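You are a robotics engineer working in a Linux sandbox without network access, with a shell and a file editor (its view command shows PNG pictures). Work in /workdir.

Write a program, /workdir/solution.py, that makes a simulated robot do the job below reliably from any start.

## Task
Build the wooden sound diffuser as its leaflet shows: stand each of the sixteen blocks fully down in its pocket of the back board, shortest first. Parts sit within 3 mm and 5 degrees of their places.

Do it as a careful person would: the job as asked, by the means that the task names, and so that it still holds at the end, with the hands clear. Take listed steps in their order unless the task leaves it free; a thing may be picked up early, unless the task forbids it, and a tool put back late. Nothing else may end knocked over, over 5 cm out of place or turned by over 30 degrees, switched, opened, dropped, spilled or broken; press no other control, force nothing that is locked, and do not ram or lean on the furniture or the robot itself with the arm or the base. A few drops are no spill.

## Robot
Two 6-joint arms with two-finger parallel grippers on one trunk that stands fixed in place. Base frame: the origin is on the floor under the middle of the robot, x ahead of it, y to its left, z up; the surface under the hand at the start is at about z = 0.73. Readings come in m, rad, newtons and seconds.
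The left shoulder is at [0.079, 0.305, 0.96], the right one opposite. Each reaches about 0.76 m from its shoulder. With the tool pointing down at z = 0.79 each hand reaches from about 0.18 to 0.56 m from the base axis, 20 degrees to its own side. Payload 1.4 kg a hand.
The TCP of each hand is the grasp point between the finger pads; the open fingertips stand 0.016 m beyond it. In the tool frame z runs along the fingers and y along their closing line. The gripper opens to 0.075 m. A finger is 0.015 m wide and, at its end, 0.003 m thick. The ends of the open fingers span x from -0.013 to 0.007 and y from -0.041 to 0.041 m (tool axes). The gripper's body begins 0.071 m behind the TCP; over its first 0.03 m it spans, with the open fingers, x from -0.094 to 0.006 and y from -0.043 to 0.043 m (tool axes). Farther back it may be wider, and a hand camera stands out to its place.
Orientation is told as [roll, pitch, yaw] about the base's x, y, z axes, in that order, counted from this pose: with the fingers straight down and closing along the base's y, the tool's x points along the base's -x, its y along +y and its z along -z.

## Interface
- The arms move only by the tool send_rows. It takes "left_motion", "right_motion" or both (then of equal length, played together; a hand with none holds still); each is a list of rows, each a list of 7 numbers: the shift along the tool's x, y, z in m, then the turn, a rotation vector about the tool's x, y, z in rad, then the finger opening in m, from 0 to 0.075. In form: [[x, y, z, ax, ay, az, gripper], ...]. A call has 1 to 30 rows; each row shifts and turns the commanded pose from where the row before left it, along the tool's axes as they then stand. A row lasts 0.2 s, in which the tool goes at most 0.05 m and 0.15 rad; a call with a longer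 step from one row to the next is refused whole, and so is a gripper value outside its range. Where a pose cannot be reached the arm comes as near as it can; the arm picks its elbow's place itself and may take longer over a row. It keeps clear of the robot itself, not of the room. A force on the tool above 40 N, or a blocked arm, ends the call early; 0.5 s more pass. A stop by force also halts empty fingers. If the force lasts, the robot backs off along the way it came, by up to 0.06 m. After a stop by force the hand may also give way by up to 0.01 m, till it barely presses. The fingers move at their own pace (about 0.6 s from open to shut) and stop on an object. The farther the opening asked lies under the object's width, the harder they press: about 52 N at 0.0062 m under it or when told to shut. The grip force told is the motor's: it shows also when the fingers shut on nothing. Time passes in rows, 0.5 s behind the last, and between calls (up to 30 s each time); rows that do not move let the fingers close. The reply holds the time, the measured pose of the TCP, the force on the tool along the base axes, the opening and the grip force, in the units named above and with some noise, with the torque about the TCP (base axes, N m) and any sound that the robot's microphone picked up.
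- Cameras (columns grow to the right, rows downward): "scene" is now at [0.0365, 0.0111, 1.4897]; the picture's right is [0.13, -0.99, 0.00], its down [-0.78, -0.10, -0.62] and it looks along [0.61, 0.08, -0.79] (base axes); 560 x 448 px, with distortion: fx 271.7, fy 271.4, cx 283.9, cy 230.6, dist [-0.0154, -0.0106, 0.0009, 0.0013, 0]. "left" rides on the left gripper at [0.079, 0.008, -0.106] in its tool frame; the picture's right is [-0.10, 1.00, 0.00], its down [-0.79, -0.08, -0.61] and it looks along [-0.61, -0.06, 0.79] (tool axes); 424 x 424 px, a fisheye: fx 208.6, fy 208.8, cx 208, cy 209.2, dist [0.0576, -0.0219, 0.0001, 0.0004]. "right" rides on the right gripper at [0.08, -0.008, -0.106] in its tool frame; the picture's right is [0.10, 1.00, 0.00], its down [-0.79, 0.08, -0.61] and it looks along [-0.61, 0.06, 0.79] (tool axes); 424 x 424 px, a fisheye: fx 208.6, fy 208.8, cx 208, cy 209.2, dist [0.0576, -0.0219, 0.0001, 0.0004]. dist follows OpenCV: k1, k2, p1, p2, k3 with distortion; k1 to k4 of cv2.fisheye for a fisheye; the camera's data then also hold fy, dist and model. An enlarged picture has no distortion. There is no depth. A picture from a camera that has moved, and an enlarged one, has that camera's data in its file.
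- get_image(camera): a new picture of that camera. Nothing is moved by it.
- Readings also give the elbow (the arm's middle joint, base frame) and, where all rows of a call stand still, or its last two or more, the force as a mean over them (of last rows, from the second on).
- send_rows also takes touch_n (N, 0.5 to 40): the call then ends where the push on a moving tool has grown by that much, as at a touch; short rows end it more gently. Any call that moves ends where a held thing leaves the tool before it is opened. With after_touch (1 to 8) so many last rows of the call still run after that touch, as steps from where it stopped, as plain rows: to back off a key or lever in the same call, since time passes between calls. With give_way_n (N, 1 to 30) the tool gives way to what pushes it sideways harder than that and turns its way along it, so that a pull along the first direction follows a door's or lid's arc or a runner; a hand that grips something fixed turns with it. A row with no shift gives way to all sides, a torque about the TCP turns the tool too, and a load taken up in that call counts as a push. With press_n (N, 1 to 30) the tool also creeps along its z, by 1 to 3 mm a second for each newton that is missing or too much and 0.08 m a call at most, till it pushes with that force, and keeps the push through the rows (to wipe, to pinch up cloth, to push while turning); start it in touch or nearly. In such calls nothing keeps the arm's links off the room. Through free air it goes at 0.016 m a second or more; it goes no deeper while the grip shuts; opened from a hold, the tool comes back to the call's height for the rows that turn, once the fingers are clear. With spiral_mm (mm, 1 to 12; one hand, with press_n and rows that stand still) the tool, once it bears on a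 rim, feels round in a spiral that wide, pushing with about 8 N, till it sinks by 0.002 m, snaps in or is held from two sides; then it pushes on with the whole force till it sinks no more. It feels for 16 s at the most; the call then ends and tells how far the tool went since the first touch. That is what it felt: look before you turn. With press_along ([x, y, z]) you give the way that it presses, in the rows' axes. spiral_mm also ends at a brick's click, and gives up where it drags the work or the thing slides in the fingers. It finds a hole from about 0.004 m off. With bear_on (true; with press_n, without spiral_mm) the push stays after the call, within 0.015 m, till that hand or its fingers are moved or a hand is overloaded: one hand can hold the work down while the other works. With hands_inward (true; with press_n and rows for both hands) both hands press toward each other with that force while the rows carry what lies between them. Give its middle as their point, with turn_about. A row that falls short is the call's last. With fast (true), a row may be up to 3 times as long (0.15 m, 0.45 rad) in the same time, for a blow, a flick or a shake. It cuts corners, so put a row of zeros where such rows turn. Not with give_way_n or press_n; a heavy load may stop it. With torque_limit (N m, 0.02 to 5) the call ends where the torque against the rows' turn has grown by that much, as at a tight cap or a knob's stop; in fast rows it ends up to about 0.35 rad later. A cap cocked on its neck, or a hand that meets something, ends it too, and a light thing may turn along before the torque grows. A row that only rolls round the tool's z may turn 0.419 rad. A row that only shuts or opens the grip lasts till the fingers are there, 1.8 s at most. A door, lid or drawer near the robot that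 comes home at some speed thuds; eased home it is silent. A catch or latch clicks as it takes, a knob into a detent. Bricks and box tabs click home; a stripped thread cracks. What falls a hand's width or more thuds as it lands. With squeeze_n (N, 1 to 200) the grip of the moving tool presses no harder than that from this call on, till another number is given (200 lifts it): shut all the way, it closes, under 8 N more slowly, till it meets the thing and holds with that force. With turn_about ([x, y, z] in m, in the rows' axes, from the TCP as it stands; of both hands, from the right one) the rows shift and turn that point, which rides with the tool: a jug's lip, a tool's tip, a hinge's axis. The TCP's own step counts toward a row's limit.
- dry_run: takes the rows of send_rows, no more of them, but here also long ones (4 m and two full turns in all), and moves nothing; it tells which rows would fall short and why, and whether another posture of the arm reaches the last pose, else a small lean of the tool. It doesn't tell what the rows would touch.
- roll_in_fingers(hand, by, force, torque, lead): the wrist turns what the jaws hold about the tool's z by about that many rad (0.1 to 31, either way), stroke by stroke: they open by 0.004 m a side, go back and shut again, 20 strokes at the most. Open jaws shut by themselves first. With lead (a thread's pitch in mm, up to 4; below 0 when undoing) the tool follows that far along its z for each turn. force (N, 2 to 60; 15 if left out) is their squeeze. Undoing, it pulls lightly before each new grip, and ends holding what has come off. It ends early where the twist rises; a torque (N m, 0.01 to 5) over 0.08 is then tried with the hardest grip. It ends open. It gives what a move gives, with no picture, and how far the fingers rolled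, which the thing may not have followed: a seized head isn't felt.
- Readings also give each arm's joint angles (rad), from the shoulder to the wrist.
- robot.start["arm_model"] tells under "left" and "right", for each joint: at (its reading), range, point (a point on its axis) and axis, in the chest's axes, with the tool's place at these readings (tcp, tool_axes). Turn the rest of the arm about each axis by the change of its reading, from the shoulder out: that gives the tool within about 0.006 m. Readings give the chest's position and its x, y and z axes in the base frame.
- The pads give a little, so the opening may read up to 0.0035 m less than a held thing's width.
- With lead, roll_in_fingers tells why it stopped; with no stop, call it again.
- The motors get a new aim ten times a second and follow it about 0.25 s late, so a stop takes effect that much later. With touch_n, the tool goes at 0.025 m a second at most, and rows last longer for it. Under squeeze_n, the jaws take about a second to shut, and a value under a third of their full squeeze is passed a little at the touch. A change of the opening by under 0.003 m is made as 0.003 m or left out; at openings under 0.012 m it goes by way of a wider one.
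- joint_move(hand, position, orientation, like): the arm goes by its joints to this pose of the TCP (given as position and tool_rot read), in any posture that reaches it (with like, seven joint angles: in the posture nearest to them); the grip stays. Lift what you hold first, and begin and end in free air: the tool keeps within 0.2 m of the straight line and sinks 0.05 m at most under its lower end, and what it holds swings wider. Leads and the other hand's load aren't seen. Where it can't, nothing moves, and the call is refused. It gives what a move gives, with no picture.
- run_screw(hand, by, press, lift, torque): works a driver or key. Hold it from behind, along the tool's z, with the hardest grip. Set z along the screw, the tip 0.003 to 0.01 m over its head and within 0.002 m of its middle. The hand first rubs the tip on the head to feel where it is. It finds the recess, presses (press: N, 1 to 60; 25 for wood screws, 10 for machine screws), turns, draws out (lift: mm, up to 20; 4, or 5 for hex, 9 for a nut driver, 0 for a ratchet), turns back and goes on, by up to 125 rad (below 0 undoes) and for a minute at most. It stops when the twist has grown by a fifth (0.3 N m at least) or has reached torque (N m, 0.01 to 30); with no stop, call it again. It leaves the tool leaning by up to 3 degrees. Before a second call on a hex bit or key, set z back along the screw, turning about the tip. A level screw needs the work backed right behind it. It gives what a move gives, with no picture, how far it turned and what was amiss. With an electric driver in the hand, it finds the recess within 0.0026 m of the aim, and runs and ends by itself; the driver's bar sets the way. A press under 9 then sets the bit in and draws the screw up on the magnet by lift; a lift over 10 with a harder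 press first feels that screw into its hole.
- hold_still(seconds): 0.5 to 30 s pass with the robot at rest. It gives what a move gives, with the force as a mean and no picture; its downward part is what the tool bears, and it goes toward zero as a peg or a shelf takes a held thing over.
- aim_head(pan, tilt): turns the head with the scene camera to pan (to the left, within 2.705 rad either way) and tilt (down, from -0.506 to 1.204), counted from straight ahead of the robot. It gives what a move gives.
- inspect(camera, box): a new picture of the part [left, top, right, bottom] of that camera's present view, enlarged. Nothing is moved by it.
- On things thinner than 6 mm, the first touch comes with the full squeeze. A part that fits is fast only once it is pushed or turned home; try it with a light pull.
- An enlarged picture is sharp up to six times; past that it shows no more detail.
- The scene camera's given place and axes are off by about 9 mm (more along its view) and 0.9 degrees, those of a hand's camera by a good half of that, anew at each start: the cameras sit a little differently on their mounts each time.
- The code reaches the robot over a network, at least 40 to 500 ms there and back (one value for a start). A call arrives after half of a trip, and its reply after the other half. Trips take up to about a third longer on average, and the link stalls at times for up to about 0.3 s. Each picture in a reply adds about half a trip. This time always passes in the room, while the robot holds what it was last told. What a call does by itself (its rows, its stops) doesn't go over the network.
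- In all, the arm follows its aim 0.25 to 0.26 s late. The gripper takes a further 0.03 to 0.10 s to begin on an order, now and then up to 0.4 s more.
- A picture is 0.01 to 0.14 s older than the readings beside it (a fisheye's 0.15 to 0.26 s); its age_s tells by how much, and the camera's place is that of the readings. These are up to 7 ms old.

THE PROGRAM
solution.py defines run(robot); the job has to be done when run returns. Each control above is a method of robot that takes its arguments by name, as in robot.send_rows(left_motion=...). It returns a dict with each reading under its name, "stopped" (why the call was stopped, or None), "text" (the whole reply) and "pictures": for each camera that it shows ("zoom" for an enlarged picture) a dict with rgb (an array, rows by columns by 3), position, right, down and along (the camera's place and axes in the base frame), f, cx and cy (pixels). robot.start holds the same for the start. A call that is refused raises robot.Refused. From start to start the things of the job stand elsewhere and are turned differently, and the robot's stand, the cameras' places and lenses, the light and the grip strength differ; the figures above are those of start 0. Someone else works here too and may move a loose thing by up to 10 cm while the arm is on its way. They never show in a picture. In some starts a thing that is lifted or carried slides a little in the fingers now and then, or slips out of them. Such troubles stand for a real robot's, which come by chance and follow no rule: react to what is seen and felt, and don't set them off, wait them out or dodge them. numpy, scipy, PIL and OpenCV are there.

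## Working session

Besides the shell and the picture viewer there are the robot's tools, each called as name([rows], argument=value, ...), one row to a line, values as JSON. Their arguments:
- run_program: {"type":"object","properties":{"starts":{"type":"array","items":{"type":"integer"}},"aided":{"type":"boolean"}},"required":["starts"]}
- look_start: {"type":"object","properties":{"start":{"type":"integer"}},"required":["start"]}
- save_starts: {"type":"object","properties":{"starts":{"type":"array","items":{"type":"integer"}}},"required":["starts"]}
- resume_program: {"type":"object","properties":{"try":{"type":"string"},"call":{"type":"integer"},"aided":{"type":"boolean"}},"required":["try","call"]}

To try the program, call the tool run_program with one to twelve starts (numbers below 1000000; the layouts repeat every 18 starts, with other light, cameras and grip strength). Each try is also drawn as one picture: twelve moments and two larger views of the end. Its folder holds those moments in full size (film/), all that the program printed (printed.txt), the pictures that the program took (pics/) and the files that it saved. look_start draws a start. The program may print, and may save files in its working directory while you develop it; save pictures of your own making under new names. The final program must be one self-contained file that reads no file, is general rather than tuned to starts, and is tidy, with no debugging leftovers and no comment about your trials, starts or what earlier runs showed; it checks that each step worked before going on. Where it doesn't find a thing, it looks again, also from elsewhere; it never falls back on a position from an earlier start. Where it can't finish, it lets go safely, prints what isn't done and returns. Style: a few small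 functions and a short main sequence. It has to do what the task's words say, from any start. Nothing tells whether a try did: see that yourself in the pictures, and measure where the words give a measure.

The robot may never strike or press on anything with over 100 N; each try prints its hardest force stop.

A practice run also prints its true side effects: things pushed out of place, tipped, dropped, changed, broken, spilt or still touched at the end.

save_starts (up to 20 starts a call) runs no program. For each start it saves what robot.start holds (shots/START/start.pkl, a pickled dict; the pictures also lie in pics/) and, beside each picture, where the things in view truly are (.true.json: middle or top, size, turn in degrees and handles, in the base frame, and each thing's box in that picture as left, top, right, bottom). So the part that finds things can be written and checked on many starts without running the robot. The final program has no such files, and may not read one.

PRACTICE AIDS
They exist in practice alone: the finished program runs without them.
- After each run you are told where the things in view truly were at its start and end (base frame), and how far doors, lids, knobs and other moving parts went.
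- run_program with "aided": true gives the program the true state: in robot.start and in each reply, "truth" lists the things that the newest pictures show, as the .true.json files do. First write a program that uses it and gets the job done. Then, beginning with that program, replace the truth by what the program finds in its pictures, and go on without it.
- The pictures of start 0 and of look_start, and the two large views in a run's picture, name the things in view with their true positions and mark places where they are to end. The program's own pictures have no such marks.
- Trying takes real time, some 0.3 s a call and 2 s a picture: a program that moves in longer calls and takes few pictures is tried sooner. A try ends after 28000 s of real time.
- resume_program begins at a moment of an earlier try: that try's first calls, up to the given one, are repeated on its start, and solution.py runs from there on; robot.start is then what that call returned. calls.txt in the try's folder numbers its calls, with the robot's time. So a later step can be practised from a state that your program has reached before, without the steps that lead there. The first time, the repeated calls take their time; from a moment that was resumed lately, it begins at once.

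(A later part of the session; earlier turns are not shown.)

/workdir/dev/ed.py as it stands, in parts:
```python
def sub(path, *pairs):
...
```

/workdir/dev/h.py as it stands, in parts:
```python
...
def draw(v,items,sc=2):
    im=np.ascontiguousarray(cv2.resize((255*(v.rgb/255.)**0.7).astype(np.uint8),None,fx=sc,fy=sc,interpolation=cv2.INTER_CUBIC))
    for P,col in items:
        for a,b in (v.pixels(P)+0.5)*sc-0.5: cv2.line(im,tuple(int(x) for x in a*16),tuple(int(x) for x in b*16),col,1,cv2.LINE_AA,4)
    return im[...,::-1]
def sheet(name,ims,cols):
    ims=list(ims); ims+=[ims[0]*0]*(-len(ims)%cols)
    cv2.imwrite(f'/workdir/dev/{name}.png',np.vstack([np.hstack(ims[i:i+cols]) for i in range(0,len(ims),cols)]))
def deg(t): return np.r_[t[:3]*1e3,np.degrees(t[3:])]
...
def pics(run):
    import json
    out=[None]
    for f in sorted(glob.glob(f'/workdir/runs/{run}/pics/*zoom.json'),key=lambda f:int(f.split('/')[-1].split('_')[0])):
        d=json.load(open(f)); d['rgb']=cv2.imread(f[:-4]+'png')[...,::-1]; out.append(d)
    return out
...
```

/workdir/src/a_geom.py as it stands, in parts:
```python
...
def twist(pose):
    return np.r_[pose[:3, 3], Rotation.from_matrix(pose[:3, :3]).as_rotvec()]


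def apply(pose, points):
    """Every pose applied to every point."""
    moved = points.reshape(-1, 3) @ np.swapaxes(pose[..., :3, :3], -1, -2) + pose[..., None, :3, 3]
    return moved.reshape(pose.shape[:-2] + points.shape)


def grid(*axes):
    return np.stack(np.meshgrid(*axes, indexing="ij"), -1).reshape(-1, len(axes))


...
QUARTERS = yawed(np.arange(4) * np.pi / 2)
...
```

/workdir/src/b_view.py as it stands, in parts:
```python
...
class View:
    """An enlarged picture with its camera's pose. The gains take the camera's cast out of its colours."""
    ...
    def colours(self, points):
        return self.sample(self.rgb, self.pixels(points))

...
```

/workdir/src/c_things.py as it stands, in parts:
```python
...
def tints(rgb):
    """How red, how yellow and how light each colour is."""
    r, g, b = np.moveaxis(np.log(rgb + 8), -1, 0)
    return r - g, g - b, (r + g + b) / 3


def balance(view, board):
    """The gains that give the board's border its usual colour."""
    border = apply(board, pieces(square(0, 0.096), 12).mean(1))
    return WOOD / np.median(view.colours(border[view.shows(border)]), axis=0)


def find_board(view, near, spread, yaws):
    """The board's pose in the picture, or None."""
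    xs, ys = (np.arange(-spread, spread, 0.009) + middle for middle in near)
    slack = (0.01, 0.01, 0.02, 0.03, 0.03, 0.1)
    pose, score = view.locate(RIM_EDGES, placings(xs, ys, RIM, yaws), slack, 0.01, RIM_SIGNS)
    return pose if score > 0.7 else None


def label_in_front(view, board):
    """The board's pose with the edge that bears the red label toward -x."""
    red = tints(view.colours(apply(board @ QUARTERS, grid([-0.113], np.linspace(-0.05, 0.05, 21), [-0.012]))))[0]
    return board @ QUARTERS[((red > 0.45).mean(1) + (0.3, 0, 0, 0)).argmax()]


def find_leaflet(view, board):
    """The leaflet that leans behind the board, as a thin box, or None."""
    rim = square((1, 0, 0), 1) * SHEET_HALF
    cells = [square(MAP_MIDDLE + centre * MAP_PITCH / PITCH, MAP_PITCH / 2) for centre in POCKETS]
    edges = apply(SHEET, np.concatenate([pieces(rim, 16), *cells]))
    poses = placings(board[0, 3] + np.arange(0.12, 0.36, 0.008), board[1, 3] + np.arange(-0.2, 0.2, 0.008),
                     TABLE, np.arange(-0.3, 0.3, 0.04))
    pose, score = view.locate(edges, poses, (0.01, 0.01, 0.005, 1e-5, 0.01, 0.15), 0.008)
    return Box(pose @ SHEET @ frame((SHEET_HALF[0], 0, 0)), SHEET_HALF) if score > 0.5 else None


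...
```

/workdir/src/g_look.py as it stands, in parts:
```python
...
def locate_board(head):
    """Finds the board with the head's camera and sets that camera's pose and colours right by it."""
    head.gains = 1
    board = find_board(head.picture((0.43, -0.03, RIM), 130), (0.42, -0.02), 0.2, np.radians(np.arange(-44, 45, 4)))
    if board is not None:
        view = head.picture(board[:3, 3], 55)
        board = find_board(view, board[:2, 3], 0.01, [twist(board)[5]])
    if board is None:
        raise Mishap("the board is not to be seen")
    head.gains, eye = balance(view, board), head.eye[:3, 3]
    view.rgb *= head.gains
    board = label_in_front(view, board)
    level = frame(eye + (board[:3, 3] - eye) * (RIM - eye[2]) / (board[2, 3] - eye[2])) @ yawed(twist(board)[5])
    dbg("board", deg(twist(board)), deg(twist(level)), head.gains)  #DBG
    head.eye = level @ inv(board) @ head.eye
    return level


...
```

```bash
cd /workdir; cat src/h_act.py src/z_main.py; cat dev/build.py dev/ed.py dev/h.py
```

```text
# ---------------------------------------------------------------- taking and placing

SLIPS = grid(np.arange(-12, 13), [0], np.arange(-9, 22), [0], np.arange(-240, 241, 30), [0]) / 1000
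CAUGHT = 0.0065  # a foot that has sunk so far is past the chamfers
NUDGES = 0.0018 * np.array([(0, 0, 0), (0, 0, 0), (0, 0, 0), (1, 0, 0), (-1, 0, 0), (0, 1, 0), (0, -1, 0)])


def offset(pose, goal):
    """How far a pose is from a goal in x, y and yaw, and the point at which that holds."""
    return np.r_[(goal - pose)[:2, 3], twist(goal @ inv(pose))[5]], pose[:3, 3]


def follow_block(arm, world, block, size):
    """Looks at a loose block from above and gives it as it stands now."""
    view = look(arm, world, block.pose[:3, 3], size, needed=False)
    if any(other is block for other in world.follow(view, world.loose, arm.boxes())):
        world.lose(block)
    for other in world.loose:
        if other.kind == block.kind and norm((other.pose - block.pose)[:3, 3]) < 0.02:
            return other
    raise Mishap("the block is no longer where it was")


def approach(arm, world, move):
    """Brings the hand above the block. Gives the move again, changed if the closer look calls for it."""
    for _ in range(3):
        travel(arm, world, backed(move.block.pose @ move.grasp, 0.05))
        block = follow_block(arm, world, move.block, 120)
        if effort(arm, (block.pose @ move.grasp)[None], world.terrain(block), move.width)[0] < move.cost + 3:
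            return move._replace(block=block)
        move = moves([arm], world, block, [move.goal], move.width)[0]._replace(pocket=move.pocket)
        dbg("REPLANNED", move.cost)  #DBG
        if move.arm is None:
            break
    raise Mishap("there is no room for the hand")


def measure_held(arm, world, doubt, lead=0.25):
    """Finds in the hand's picture how the block sits between the fingers. It has slid if that fits better by a lead."""
    if not arm.holds():
        raise Mishap("the block is not between the fingers")
    view = arm.picture(apply(arm.pose, np.array((0, 0, 0.02))), 78)
    block = arm.held._replace(pose=arm.pose @ arm.held.pose)
    edges = apply(arm.held.pose, outline(view, block, world.boxes() + arm.boxes(False)))
    if len(edges) < 8:
        return
    slack = np.array((doubt, 0.0001, doubt, 0.001, 3 * doubt, 0.002))
    kept = view.locate(edges, arm.pose[None], slack, 4 * doubt)
    slips = arm.pose @ frame(SLIPS[:, :3], SLIPS[:, 3:])
    slid = view.locate(edges, slips, slack + (0.001, 0, 0.001, 0, 0.01, 0), 0.001)
    pose = slid[0] if slid[1] > kept[1] + lead else kept[0]
    dbg("held kept %.2f" % kept[1], deg(twist(inv(arm.pose) @ kept[0]))[::2].round(1), "slid %.2f" % slid[1], deg(twist(inv(arm.pose) @ slid[0]))[::2].round(1), "SLID" * int(pose is slid[0]))  #DBG
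    show(view, world, arm, [apply(pose, edges)])  #DBG
    arm.held = arm.held._replace(pose=inv(arm.pose) @ pose @ arm.held.pose)


def pick(arm, world, move):
    """Takes a block by its top and lifts it a little."""
    goal = move.block.pose @ move.grasp
    margin = max(room(goal[None], world.terrain(move.block), move.width, FINGERS)[0], MARGINS[0])
    arm.opening = min(move.width + 2 * margin + 0.002, 0.075)
    arm.slide(backed(goal, 0.035), 0.05)
    block = follow_block(arm, world, move.block, 100)
    goal = block.pose @ move.grasp
    arm.trim(lambda: offset(arm.pose, backed(goal, (arm.pose - goal)[2, 3])), 0.0004 + margin / 8)
    arm.slide(goal, 0.03)
    dbg("margin", margin, "at grasp", deg(twist(inv(goal) @ arm.pose)).round(1))  #DBG
    if norm((arm.pose - goal)[:3, 3]) > 0.009:
        raise Mishap("the fingers do not get down beside the block")
    arm.grip(0.0)
    world.forget(block)
    miss = twist(inv(arm.pose) @ goal) * (1, 0, 1, 0, 1, 0)
    arm.held = block._replace(pose=frame(miss[:3], miss[3:]) @ inv(move.grasp))
    dbg("gap %.1f" % (1e3 * arm.gap))  #DBG
    if not arm.holds():
        raise Mishap("the fingers do not hold the block")
    arm.slide(backed(arm.pose, 0.03), 0.04)
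    measure_held(arm, world, 0.0007 if is_flat(block) and move.width == WIDTH else 0.002)


def let_go(arm, world):
    """Opens the fingers as far as there is room and draws them off upward."""
    width = max(round(arm.gap, 3), WIDTH)
    margin = np.clip(room(arm.pose[None], world.terrain(), width, FINGERS)[0], 0.003, 0.008)
    arm.held = None
    arm.grip(min(width + 2 * margin, 0.075))
    arm.slide(backed(arm.pose, 0.04), 0.03)


def land(arm, world, foot, mouth):
    """Lines the block's foot up with a pocket's mouth and lowers it by the shoulder alone. Tells if it is on it."""
    def swing(rise):
        point = (arm.pose @ foot)[:3, 3]
        return SHOULDER * (rise + mouth[2, 3] - point[2]) / arm.rates(point)[2, 1]

    height = (arm.pose @ foot - mouth)[2, 3]
    if height > 0.035:
        arm.slide(raised(mouth @ inv(foot), height - 0.008), 0.02)
    arm.slide(arm.pose_at(arm.angles_for(mouth @ inv(foot)) + swing(0.006) - swing(0)), 0.03)
    if (arm.pose @ foot - mouth)[2, 3] > 0.015:
        dbg("HIGH", deg(twist(inv(mouth) @ arm.pose @ foot)))  #DBG
        return False
    look(arm, world, mouth[:3, 3], 100, 0.006, needed=False)
    arm.trim(lambda: offset(arm.pose_at(arm.angles + swing(-0.0007)) @ foot, mouth), 0.0004)
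    hover = deg(twist(inv(mouth) @ arm.pose @ foot))  #DBG
    zs = []  #DBG
    for _ in range(3):
        if (arm.pose @ foot - mouth)[2, 3] > -0.001:
            arm.send([arm.aims + share * swing(-0.005) for share in (0.3, 0.5, 0.7, 0.9, 1, 1)])
            zs.append(round(1e3 * float((arm.pose @ foot - mouth)[2, 3]), 1))  #DBG
    dbg("hover", hover.round(1), "landed", deg(twist(inv(mouth) @ arm.pose @ foot))[:3].round(1), zs)  #DBG
    return norm((arm.pose @ foot - mouth)[:2, 3]) < 0.0025 and (arm.pose @ foot - mouth)[2, 3] < 0.006


def push(arm, foot, mouth):
    """Presses the block down, and again as long as that takes it deeper. Gives how far its foot is in."""
    sunk = 0.002
    for _ in range(3):
        arm.drive(arm.reach(raised(arm.pose, np.linspace(-0.002, -0.018, 6))), 2)
        before, sunk = sunk, (mouth - arm.pose @ foot)[2, 3]
        dbg("PUSHED" if sunk > CAUGHT else "RIM", deg(twist(inv(mouth) @ arm.pose @ foot)).round(1))  #DBG
        if sunk > POCKET_DEPTH - 0.001 or sunk < before + 0.003:
            break
    return sunk


def insert(arm, world, goal):
    """Brings the held block down into its pocket. Where it meets the rim, that tells its true depth in the hand."""
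    to_foot = inv(goal) @ frame(goal[:3, 3] - (0, 0, HEIGHTS[arm.held.kind] / 2))
    mouth, on_rim = raised(goal @ to_foot, POCKET_DEPTH), None

    def depth(tool):
        return (mouth - tool @ arm.held.pose @ to_foot)[2, 3]

    travel(arm, world, raised(goal @ inv(arm.held.pose), POCKET_DEPTH + 0.022))
    for nudge in NUDGES:
        look(arm, world, mouth[:3, 3], 110)
        if on_rim is None:
            measure_held(arm, world, 0.0004)
        else:
            measure_held(arm, world, 0.0007, 0.07)
            ray = (arm.held.pose @ to_foot - arm.mount)[:3, 3]
            shift = 0.6 * np.clip(0.0015 - depth(on_rim), -0.003, 0.003) * ray / norm(ray)
            dbg("contact depth %.1f" % (1e3 * depth(on_rim)))  #DBG
            arm.held = arm.held._replace(pose=frame(shift) @ arm.held.pose)
        if land(arm, world, arm.held.pose @ to_foot, mouth @ frame(nudge)):
            if push(arm, arm.held.pose @ to_foot, mouth) > CAUGHT:
                measure_held(arm, world, 0.0007, 0.35)
                dbg("in", deg(twist(inv(mouth) @ arm.pose @ arm.held.pose @ to_foot)).round(1))  #DBG
                if depth(arm.pose) > CAUGHT - 0.001:
                    return
            on_rim = arm.pose
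        arm.slide(raised(arm.pose, max(depth(arm.pose) + 0.022, 0.01)), 0.03)
    raise Mishap("the block does not go into its pocket")


def confirm(arm, world, pocket):
    """Looks at a block that was just let go. Unless it is seen to be down, or if it is the last, a review follows."""
    seat = world.seated[pocket] = world.seat(pocket)
    verdict = world.verdict(look(arm, world, seat.pose[:3, 3], 110, 0.006, needed=False), pocket, arm.boxes())
    dbg("confirm", verdict, _LAST.pop("review"))  #DBG
    if len(world.seated) == 16:
        world.trusted.clear()
    elif verdict > 0:
        world.trusted.add(pocket)


def set_down(arm, world, goal):
    """Stands or lays the held block on the table."""
    travel(arm, world, raised(goal @ inv(arm.held.pose), 0.02))
    look(arm, world, goal[:3, 3], 130, needed=False)
    measure_held(arm, world, 0.0004)
    for rise, speed in ((0.012, 0.04), (-0.011, 0.02)):
        arm.slide(raised(goal @ inv(arm.held.pose), rise), speed)
    block = arm.held._replace(pose=arm.pose @ arm.held.pose)
    dbg("set down", deg(twist(inv(goal) @ block.pose)).round(1))  #DBG
    if abs((block.pose - goal)[2, 3]) > 0.007:
        rule_out(world.field, goal, 0.03)
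        arm.slide(raised(arm.pose, 0.03), 0.04)
        raise Mishap("the block does not come to rest on the table")
    let_go(arm, world)
    world.loose.append(on_table(block))


def carry_out(world, move):
    """Takes a block and puts it into its pocket or onto the table. A grip that went wrong is avoided afterward."""
    arm = move.arm
    dbg("MOVE", NAMES[move.block.kind], arm.name, move.pocket, "%.1f" % move.cost, move.block.pose[:3, 3], "lean %.0f" % np.degrees(np.arcsin(-(move.goal @ move.grasp)[2, 0])), "DIAG" * (move.width > WIDTH), move.goal[:2, 3])  #DBG
    try:
        move = approach(arm, world, move)
        pick(arm, world, move)
        arm.drop = _RNG.random() < SPILL  #DBG
        if move.pocket is None:
            return set_down(arm, world, move.goal)
        insert(arm, world, move.goal)
    except Mishap:
        arm.failures.append((move.goal if arm.holds() else move.block.pose) @ move.grasp)
        raise
    let_go(arm, world)
    confirm(arm, world, move.pocket)


def clear(arms, world):
    """Sets down what a hand still holds, opens the fingers and takes both hands out of the way."""
    for arm in arms:
        if arm.holds():
            move = nearest_rest(arm, world)
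            try:
                set_down(arm, world, move.goal)
            except Mishap:
                arm.failures.append(move.goal @ move.grasp)
                raise
        elif arm.held or arm.opening < WIDTH:
            let_go(arm, world)
    park(arms, world)


# ---------------------------------------------------------------- the job

def prepare(head, arms):
    """Takes stock of the table and calibrates the hands. Where that fails, it looks again from another angle."""
    for arm in arms:
        arm.follow(arm.reach(arm.home)[None], 0.15)
    for pan, tilt in ((0, 1.0), (-0.15, 0.85), (0.15, 1.15)):
        world = None
        try:
            head.aim(pan, tilt)
            world = discover(head)
            for arm in arms:
                calibrate(arm, world)
            if world.pattern:
                return world
            print("The leaflet can't be read.")
        except Mishap as mishap:
            print(f"Looking again: {mishap}.")
            if world:
                park(arms, world)


def build(robot, head, arms, world):
    """Moves one block after another, with a new look at the table before each."""
    asides = idle = 0
    for rounds_left in range(70, 0, -1):
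        try:
            clear(arms, world)
            survey(head, arms, world)
            if len(world.seated) == 16 or idle > 2 or rounds_left < 4:
                return
            move = next_move(arms, world, asides < 5)
            idle = 0 if move else idle + 1
            if move:
                asides = asides + 1 if move.pocket is None else 0
                carry_out(world, move)
            else:
                world.lost, world.sought = [], None
        except (Mishap, robot.Refused) as mishap:
            print(f"Trying anew: {mishap}.")
            world.trusted.clear()
            dbg("MISHAP", mishap)  #DBG
            state("m%d" % _N[0], world, arms)  #DBG


def run(robot):
    head, arms = Head(robot), [Arm(robot, name) for name in ("left", "right")]
    world = prepare(head, arms)
    if not world:
        return print("Not done: the kit was not made out, so no block was moved.")
    build(robot, head, arms, world)
    empty = [f"{NAMES[kind]} {len(world.vacant(kind))}" for kind in range(4) if world.vacant(kind)]
    print("Not done: pockets still empty: " + ", ".join(empty) if empty else "All sixteen blocks are in their pockets.")
import sys,glob
final='final' in sys.argv
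extra=[a for a in sys.argv[1:] if a.endswith('.py')]
files=sorted(glob.glob('/workdir/src/[a-y]_*.py'))+(extra or sorted(glob.glob('/workdir/src/z_*.py')))
text=''.join(open(f).read() for f in files)
if final: text=''.join(l for l in text.splitlines(True) if not l.rstrip().endswith('#DBG'))
else: text=text.replace('NAMES = (',open('/workdir/dev/dbg.py').read()+'\nNAMES = (',1)
compile(text,'solution.py','exec'); open('/workdir/solution.py','w').write(text); print(len(text.splitlines()),'lines')
def sub(path, *pairs):
    path='/workdir/src/'+path if '/' not in path else path
    s=open(path).read()
    for a,b in pairs:
        if isinstance(a,tuple):
            i=s.index(a[0]); j=s.index(a[1],i+1) if a[1] else len(s); s=s[:i]+b+s[j:]
        else:
            assert s.count(a)==1,(path,a,s.count(a)); s=s.replace(a,b)
    open(path,'w').write(s)
import sys,glob,pickle,time,numpy as np,cv2
np.set_printoptions(precision=3,suppress=True,linewidth=200)
exec(''.join(open(f).read() for f in sorted(glob.glob('/workdir/src/[a-y]_*.py'))))
def load(s): return pickle.load(open(glob.glob(f'/workdir/runs/00[89]_start{s}/log.pkl')[0],'rb'))
def truth(s):
    import json
    T=json.load(open(f'/workdir/shots/{s}/pics/000_scene.true.json'))['things']+[t for l in load(s) for t in (l[3] or [])]
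    out={}
    for t in T: out[tuple(t['centre'])]=(NAMES.index(t['name'].split()[0]),frame(t['centre'],(0,0,np.radians(t['yaw']))))
    return list(out.values())
def draw(v,items,sc=2):
    im=np.ascontiguousarray(cv2.resize((255*(v.rgb/255.)**0.7).astype(np.uint8),None,fx=sc,fy=sc,interpolation=cv2.INTER_CUBIC))
    for P,col in items:
        for a,b in (v.pixels(P)+0.5)*sc-0.5: cv2.line(im,tuple(int(x) for x in a*16),tuple(int(x) for x in b*16),col,1,cv2.LINE_AA,4)
    return im[...,::-1]
def sheet(name,ims,cols):
    ims=list(ims); ims+=[ims[0]*0]*(-len(ims)%cols)
    cv2.imwrite(f'/workdir/dev/{name}.png',np.vstack([np.hstack(ims[i:i+cols]) for i in range(0,len(ims),cols)]))
def deg(t): return np.r_[t[:3]*1e3,np.degrees(t[3:])]
def dbg(*a): pass
_T=[0]; _LAST={}
def show(*a): pass
class Fake:
    def __init__(s,n): s.start=pickle.load(open(f'/workdir/shots/{n}/start.pkl','rb'))
def true_world(s):
    TC=pickle.load(open('/workdir/dev/truecam.pkl','rb')); g,leaf=pickle.load(open('/workdir/dev/grounds.pkl','rb'))[s]
    B=TC[s][1].copy(); B[2,3]=RIM; W=World(B,Box(*leaf)); W.ground=np.maximum(W.ground,g).astype(np.float32); W.loose=[make_block(k,M) for k,M in truth(s)]; W.pattern=['POTD'.index(c) for c in 'DOTPPTDOTPODODPT']
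    W.field=hull([b.pose[:2,3] for b in W.loose])
    return W,[Arm(Fake(s),n) for n in ('left','right')]
def lean_of(P): return np.degrees(np.arcsin(np.clip(-P[2,0],-1,1)))
def pics(run):
    import json
    out=[None]
    for f in sorted(glob.glob(f'/workdir/runs/{run}/pics/*zoom.json'),key=lambda f:int(f.split('/')[-1].split('_')[0])):
        d=json.load(open(f)); d['rgb']=cv2.imread(f[:-4]+'png')[...,::-1]; out.append(d)
    return out
def mount_of(p,name,s=0):
    A=Arm(Fake(s),name); v=View(p); v.pose=A.mount.copy(); sp=np.arange(-.02,.021,.002); L=pieces(FINGER_LINES+(0,.0375,0),4)
    pose,score=v.locate(np.r_[L,L*(1,-1,1)],frame(grid(sp,sp,sp)),np.repeat((.006,.001),3),.003)
    return inv(pose)@A.mount
```

```bash
cd /workdir/dev; ls ../runs | tail -8; cat c8.py; cat > t1.py <<'E'
from h import *
ims=[]
for r in ('023_start76','023_start78','023_start72','023_start81'):
    P=pics(r); v=View(P[1]); b=find_board(v,(0.42,-0.02),0.2,np.radians(np.arange(-44,45,4)))
    v=View(P[2]); b=find_board(v,b[:2,3],0.01,[twist(b)[5]]); g=balance(v,b); v.rgb*=g
    pts=apply(b@QUARTERS,grid([-0.113],np.linspace(-0.05,0.05,21),[-0.012]))
    red=tints(v.colours(pts))[0]; print(r,deg(twist(b)),g); print(red.round(2))
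    ims.append(draw(v,[(np.stack([pts[:,:-1],pts[:,1:]],2).reshape(-1,2,3),(0,255,0))],1))
sheet('z',ims,2)
E
python t1.py
```

```text
022_start70
022_start71
023_start72
023_start76
023_start78
023_start81
023_start84
023_start87
from h import *
class R:
    def __init__(s,run,n): s.p=pics(run); s.i=0; s.start=Fake(n).start
    def aim_head(s,**k): pass
    def get_image(s,**k): return {'pictures':{'scene':s.p[1]}}
    def inspect(s,**k): s.i+=1; return {'pictures':{'zoom':s.p[s.i]}}
def keep(*a): pass
import h; h.keep=keep
def replay(run,n):
    r=R(run,n); H=Head(r); H.aim(0,1); e=H.eye.copy(); W=discover(H); return r,H,W
if __name__=='__main__':
    r,H,W=replay('020_start25',7); v=View(r.p[5]); v.pose=H.eye
    def ray(u): d=v.pose[:3,:3]@np.r_[(np.array(u)/1.4-v.centre)/v.focal,1]; return d
    e=v.pose[:3,3]
    for base,top in (((572,187),(615,115)),((594,252),(631,200)),((621,316),(651,275)),((641,402),(680,350))):
        d=ray(base); b=e+d*(.752-e[2])/d[2]; d=ray(top); t=e+d*norm((b-e)[:2])/norm(d[:2]); print(b,t,b-W.board[:3,3])
    for u in ((40,590),(700,578)): d=ray(u); print('edge',e+d*(.73-e[2])/d[2]-W.board[:3,3])
    b=[b for b in W.loose if b.pose[0,3]>.64][0]; print(b.pose[:3,3],np.degrees(twist(b.pose)[5]),W.board[:3,3])
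    for x in np.arange(.66,.48,-.012): print('%.3f'%x,' '.join('%3d'%((W.ground[cell_of(np.array((x,y)))]-TABLE)*1e3) for y in np.arange(-.35,-.46,-.006)))
    print('     ',' '.join('%3d'%(-y*1e3) for y in np.arange(-.35,-.46,-.006)))
    for l in (35,40,45):
        Q=apply(pointing(b.pose[:3,3]+(0,0,.018),np.degrees(twist(b.pose)[5])%90,l),HANDS[0]); Q=Q[Q[:,1]<b.pose[1,3]-.07]; print(l,Q[Q[:,2]<.86].round(3).tolist()[:12])
023_start76 [318.613 -54.793 753.034   0.136   0.998  -0.004] [1.026 1.153 1.272]
[[0.   0.   0.   0.   0.   0.   0.   0.   0.   0.   0.   0.   0.   0.   0.   0.   0.   0.   0.   0.   0.  ]
 [0.27 0.24 0.57 0.59 0.58 0.59 0.59 0.64 0.6  0.46 0.29 0.29 0.29 0.29 0.26 0.23 0.24 0.33 0.53 0.51 0.48]
 [0.24 0.23 0.24 0.29 0.31 0.29 0.29 0.24 0.21 0.24 0.23 0.21 0.2  0.21 0.21 0.2  0.19 0.19 0.21 0.2  0.2 ]
 [0.26 0.23 0.24 0.24 0.26 0.26 0.21 0.21 0.23 0.27 0.31 0.45 0.44 0.31 0.31 0.29 0.29 0.29 0.26 0.25 0.24]]
023_start78 [360.753 -39.854 744.593  -0.058   0.38   -0.324] [1.015 1.091 1.276]
[[0.   0.   0.   0.   0.   0.   0.   0.   0.   0.   0.   0.   0.   0.   0.   0.   0.   0.   0.   0.   0.  ]
 [0.26 0.26 0.26 0.24 0.23 0.24 0.24 0.25 0.26 0.48 0.48 0.59 0.6  0.58 0.57 0.67 0.53 0.25 0.25 0.26 0.28]
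 [0.24 0.23 0.21 0.21 0.23 0.24 0.22 0.22 0.23 0.23 0.29 0.32 0.32 0.3  0.26 0.24 0.24 0.21 0.23 0.23 0.26]
 [0.21 0.2  0.21 0.24 0.24 0.26 0.28 0.29 0.3  0.33 0.33 0.33 0.28 0.29 0.28 0.28 0.25 0.23 0.22 0.21 0.21]]
023_start72 [421.917 -53.273 759.646  -0.08   -0.253   0.786] [0.796 0.757 0.696]
[[0.53 0.38 0.44 0.52 1.58 1.06 0.9  0.33 0.38 0.69 0.46 1.45 1.45 0.39 0.57 0.57 0.4  0.32 0.73 0.87 0.79]
 [0.34 0.34 0.33 0.31 0.31 0.27 0.26 0.27 0.29 0.3  0.31 0.33 0.33 0.29 0.31 0.33 0.52 0.56 0.4  0.47 0.49]
 [0.27 0.28 0.29 0.27 0.3  0.28 0.29 0.27 0.27 0.28 0.27 0.28 0.26 0.26 0.27 0.26 0.23 0.23 0.21 0.21 0.22]
 [0.24 0.23 0.23 0.23 0.23 0.22 0.23 0.25 0.25 0.27 0.33 0.34 0.36 0.37 0.33 0.36 0.33 0.29 0.24 0.23 0.21]]
023_start81 [469.043 -54.21  745.687  -0.331   0.137  -0.159] [0.93  0.881 0.818]
[[0.56 0.41 0.4  0.39 1.7  1.14 0.89 0.37 0.4  0.73 0.48 1.58 1.68 0.42 0.49 0.54 0.46 0.33 0.76 0.84 0.79]
 [0.38 0.35 0.31 0.29 0.26 0.26 0.28 0.31 0.46 0.47 0.5  0.49 0.48 0.49 0.5  0.33 0.33 0.34 0.34 0.35 0.38]
 [0.22 0.22 0.27 0.25 0.23 0.24 0.24 0.24 0.24 0.24 0.22 0.24 0.22 0.22 0.21 0.21 0.21 0.21 0.2  0.19 0.2 ]
 [0.32 0.31 0.32 0.33 0.31 0.32 0.32 0.33 0.31 0.34 0.3  0.25 0.23 0.21 0.2  0.22 0.22 0.21 0.21 0.2  0.21]]
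```

View /workdir/dev/z.png

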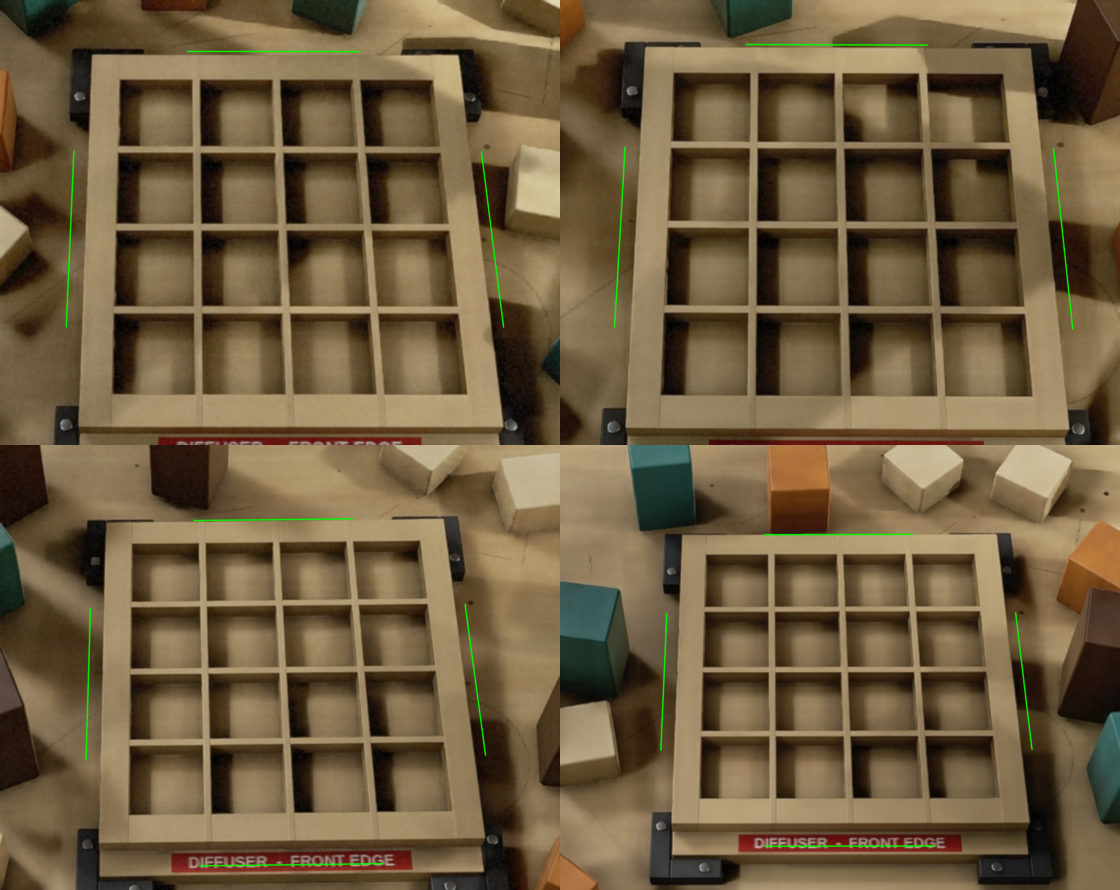

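```bash
cd /workdir/dev; python - <<'E'
from ed import sub
sub('c_things.py', (('def label_in_front','def find_leaflet'),''))
sub('g_look.py', ("""    view.rgb *= head.gains
    board = label_in_front(view, board)
""",""), ('''"""Finds the board with the head's camera and sets that camera's pose and colours right by it."""''','''"""Finds the board, whose front edge faces the robot, and sets the head's pose and colours right by it."""'''))
E
cat ev; cat lg; python st.py 023; grep -n "MISHAP\|FOUND\|LOST\|suspect\|survey\|swept\|MOVE" ../runs/023_start72/dbg.txt | cut -c1-170 | tail -60
```

```text
#!/bin/bash
# ev RUNPREFIX : events worth a look
for d in /workdir/runs/$1*; do echo "== $(basename $d) rim $(grep -c RIM $d/dbg.txt) slid $(grep -c SLID $d/dbg.txt) relays $(grep -c 'MOVE.*None' $d/dbg.txt) high $(grep -c HIGH $d/dbg.txt) doubt $(grep -c doubt $d/dbg.txt)"; /workdir/dev/lg $(basename $d) | grep -E "MISHAP|LOST|DOUBT|SHORT|FOUND|RESET|confirm [0-]|DIAG${2:+|$2}" | cut -c1-120 | head -${3:-14}; done
#!/bin/bash
# lg RUN [grep -v pattern]
grep -v "${2:-XXXX}" /workdir/runs/$1/dbg.txt | sed 's/  */ /g; s/\[ /[/g; s/ \]/]/g' | cut -c1-230
att 0 44 ok 38 noland 0
att 1 6 ok 4 noland 1
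att 2 2 ok 1 noland 0
att 3 1 ok 1 noland 0
att 4 0 ok 0 noland 0
att 5 0 ok 0 noland 0
att 6 0 ok 0 noland 0
sunk hist [ 0  1  1  3  1  2  0  0  0  0  0  0  4 11 20  9  0  0]
diff -1 16 fail 2
diff 0.01 9 fail 0
diff 0.08 12 fail 3
diff 0.15 6 fail 1
diff 0.22 0 fail 0
diff 0.301 1 fail 0
p 20 fail 2 seat z -0.59+-0.78 slid dz 0.18+-1.14 corr 0.34 land [-0.4  0.1 -2.8] [0.6 0.5 1.5]
o 8 fail 0 seat z -1.11+-0.46 slid dz 0.01+-0.12 corr -0.21 land [-0.2 -0.1 -2.8] [0.5 0.5 1.5]
t 8 fail 2 seat z -0.52+-0.53 slid dz 0.52+-0.50 corr -0.83 land [-0.4 -0.  -2. ] [0.3 0.2 0.4]
d 8 fail 2 seat z -1.00+-0.54 slid dz 0.23+-0.77 corr -0.58 land [-0.1 -0.1 -3.5] [0.4 1.  2.3]
78 208 p 35 k0.86 s1.00 [-1.0, 0.2, 1.5]  land [0.2, 0.5, -0.6] push [0.2, 0.7, -1.8]
84 570 t 15 k0.85 s1.00 [2.7, -4.9, -1.7]  land [-1.1, 0.1, -2.0] push [-0.4, -0.1, -4.9]
84 748 t 10 k0.77 s0.86 [-0.5, 1.4, 0.2]  land [-1.7, -0.9, -2.8] push [-0.9, -1.6, -3.7]
84 1156 d 25 k0.64 s0.57 [-4.5, -3.1, 10.3]  land [-0.3, -0.4, -1.2] push [3.5, 1.2, -2.8]
87 272 p 25 k1.00 s1.00 [0.3, 1.2, -1.8]  land [-0.4, 0.4, -1.3] push [-0.2, -0.2, -2.8]
87 788 d 10 k0.73 s0.86 [-1.7, 1.5, 1.2]  land [0.0, -0.3, -0.8] push [0.4, -0.2, -0.9]
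11:41 p11 survey 0 16 {} 
12:41 p11 MOVE pale left 9 0.9 [0.31 0.12 0.74] lean 15  [ 0.4  -0.03]
32:91 p20 survey 1 15 {} 
33:91 p20 MOVE pale right 4 1.0 [ 0.56 -0.22  0.74] lean 10  [0.44 0.01]
53:157 p29 survey 2 14 {} 
54:157 p29 MOVE pale right 3 1.1 [ 0.59 -0.15  0.74] lean 25  [ 0.49 -0.12]
74:213 p38 survey 3 13 {} 
75:213 p38 MOVE pale right None 6.0 [ 0.6  -0.33  0.74] lean 40 DIAG [ 0.59 -0.2 ]
88:256 p44 survey 3 13 {} 
89:256 p44 MOVE pale right 14 1.7 [ 0.59 -0.2   0.74] lean 20  [ 0.36 -0.08]
98:279 p47 MISHAP test drop
101:289 p51 survey 3 13 {} 
102:289 p51 MOVE pale right None 9.6 [0.22 0.16 0.75] lean 50  [0.31 0.11]
106:312 p52 MISHAP there is no room for the hand
109:319 p54 survey 3 13 {} 
110:319 p54 MOVE pale left None 10.3 [0.22 0.16 0.75] lean 50  [0.41 0.2 ]
114:324 p55 LOST pale [0.22 0.16 0.75]
115:324 p55 MISHAP the block is no longer where it was
118:330 p59 survey 3 13 {} 
119:330 p60 survey 3 13 {} 
120:330 p61 survey 3 13 {} 
121:330 p62 survey 3 13 {} 
```

```bash
cd /workdir/dev; grep -n "MISHAP\|FOUND\|LOST\|suspect\|survey\|swept\|MOVE" ../runs/023_start81/dbg.txt | cut -c1-150 | tail -50; echo; grep -n "MISHAP\|FOUND\|LOST\|suspect\|survey\|swept\|MOVE" ../runs/023_start76/dbg.txt | cut -c1-150 | tail -40
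```

```text
11:35 p11 survey 0 16 {} 
12:35 p11 MOVE pale right 9 1.8 [ 0.62 -0.19  0.74] lean 40  [ 0.44 -0.03]
32:81 p20 survey 1 15 {} 
33:81 p20 MOVE dark left None 1.8 [0.4  0.19 0.77] lean 15  [0.44 0.19]
46:119 p26 survey 1 15 {} 
47:119 p26 MOVE pale left 14 1.1 [0.33 0.18 0.74] lean 10  [ 0.39 -0.08]
56:140 p29 MISHAP test drop
59:150 p33 survey 1 15 {} 
60:150 p33 MOVE pale right 3 2.0 [0.42 0.11 0.74] lean 30  [ 0.53 -0.12]
80:209 p42 survey 2 14 {} 
81:209 p42 MOVE dark right None 2.4 [ 0.46 -0.21  0.77] lean 15  [ 0.54 -0.31]
94:244 p48 survey 2 14 {} 
95:244 p48 MOVE pale right 14 1.6 [ 0.63 -0.11  0.74] lean 35  [ 0.39 -0.08]
125:316 p65 MISHAP the block does not go into its pocket
132:338 p69 survey 2 14 {} 
133:338 p69 MOVE pale left 14 1.6 [0.4  0.12 0.74] lean 35  [ 0.39 -0.08]
163:395 p86 MISHAP the block does not go into its pocket
170:413 p90 survey 2 14 {} 
171:413 p90 MOVE pale left 14 1.6 [0.4  0.12 0.74] lean 30  [ 0.39 -0.08]
201:478 p107 MISHAP the block does not go into its pocket
208:501 p111 survey 2 14 {} 
209:501 p111 MOVE pale left 4 1.4 [0.4  0.12 0.74] lean 30  [0.48 0.01]
229:547 p120 survey 3 13 {} 
230:547 p121 survey 3 13 {} 
231:547 p122 survey 3 13 {} 
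232:547 p123 survey 3 13 {} 

12:32 p15 suspect orange [ 0.2  -0.4   0.75] []
13:32 p16 suspect orange [ 0.2  -0.24  0.75] []
14:32 p17 suspect orange [ 0.61 -0.32  0.75] []
15:32 p18 suspect orange [ 0.21 -0.37  0.75] []
16:32 p19 suspect orange [ 0.2  -0.42  0.75] []
17:32 p20 suspect orange [ 0.2  -0.1   0.75] []
18:32 p21 suspect orange [ 0.46 -0.41  0.78] []
19:32 p22 suspect orange [ 0.62 -0.29  0.75] []
20:32 p23 suspect orange [ 0.2  -0.4   0.75] []
21:32 p24 suspect orange [ 0.2  -0.24  0.75] []
22:32 p25 suspect orange [ 0.61 -0.32  0.75] []
23:32 p26 suspect orange [ 0.21 -0.37  0.75] []
24:32 p27 suspect orange [ 0.2  -0.42  0.75] []
25:32 p28 suspect orange [ 0.2  -0.1   0.75] []
26:32 p29 suspect orange [ 0.46 -0.41  0.78] []
27:32 p30 suspect orange [ 0.62 -0.29  0.75] []
30:50 p32 suspect orange [0.42 0.1  0.75] []
31:50 p33 suspect orange [0.42 0.1  0.75] []
32:50 p33 swept left 0.3 0.16 {1: 2}
36:60 p35 suspect orange [ 0.17 -0.4   0.75] [np.float64(0.81), np.float64(0.81), np.float64(0.74), np.float64(0.74)]
37:60 p35 FOUND orange [ 0.18 -0.38  0.76] [0. 0. 1.]
38:60 p36 suspect orange [ 0.17 -0.24  0.75] [np.float64(0.78), np.float64(0.88), np.float64(0.88), np.float64(0.88)]
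39:60 p36 FOUND orange [ 0.18 -0.24  0.76] [ 0. -0.  1.]
40:60 p36 swept right 0.3 0.16 {}
42:67 p36 survey 0 16 {} 
43:67 p36 MOVE pale right 14 0.9 [ 0.47 -0.22  0.74] lean 15  [ 0.34 -0.12]
63:112 p45 survey 1 15 {} 
64:112 p45 MOVE pale left 4 1.1 [0.47 0.17 0.74] lean 3  [ 0.25 -0.03]
84:155 p54 survey 2 14 {} 
85:155 p54 MOVE pale left 3 1.6 [ 0.34 -0.2   0.74] lean 35  [0.38 0.01]
105:204 p63 survey 3 13 {} 
106:204 p63 MOVE pale right 9 2.4 [0.31 0.11 0.74] lean 15  [ 0.29 -0.08]
115:229 p66 MISHAP test drop
118:237 p70 survey 3 13 {} 
119:237 p71 survey 3 13 {} 
120:237 p72 survey 3 13 {} 
121:237 p73 survey 3 13 {} 
```

```bash
cd /workdir/dev; cat mm.py; python mm.py 2 700 023_start72:51 023_start81:33 023_start76:70 023_start81:123
```

```text
import sys,cv2,numpy as np
cols,size=int(sys.argv[1]),int(sys.argv[2]); ims=[]
for a in sys.argv[3:]:
    run,n=a.split(':'); im=cv2.imread(f'/workdir/runs/{run}/v{int(n):03d}.jpg')
    if im is None: print('none',a); continue
    f=size/max(im.shape[:2]); im=cv2.resize(im,None,fx=f,fy=f,interpolation=cv2.INTER_AREA); o=np.zeros((size,size,3),np.uint8); o[:im.shape[0],:im.shape[1]]=im[:size,:size]
    cv2.putText(o,a[9:],(5,16),0,.55,(0,255,255),1); ims.append(o)
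ims+=[ims[0]*0]*(-len(ims)%cols)
cv2.imwrite('/workdir/dev/z.png',np.vstack([np.hstack(ims[i:i+cols]) for i in range(0,len(ims),cols)]))
```

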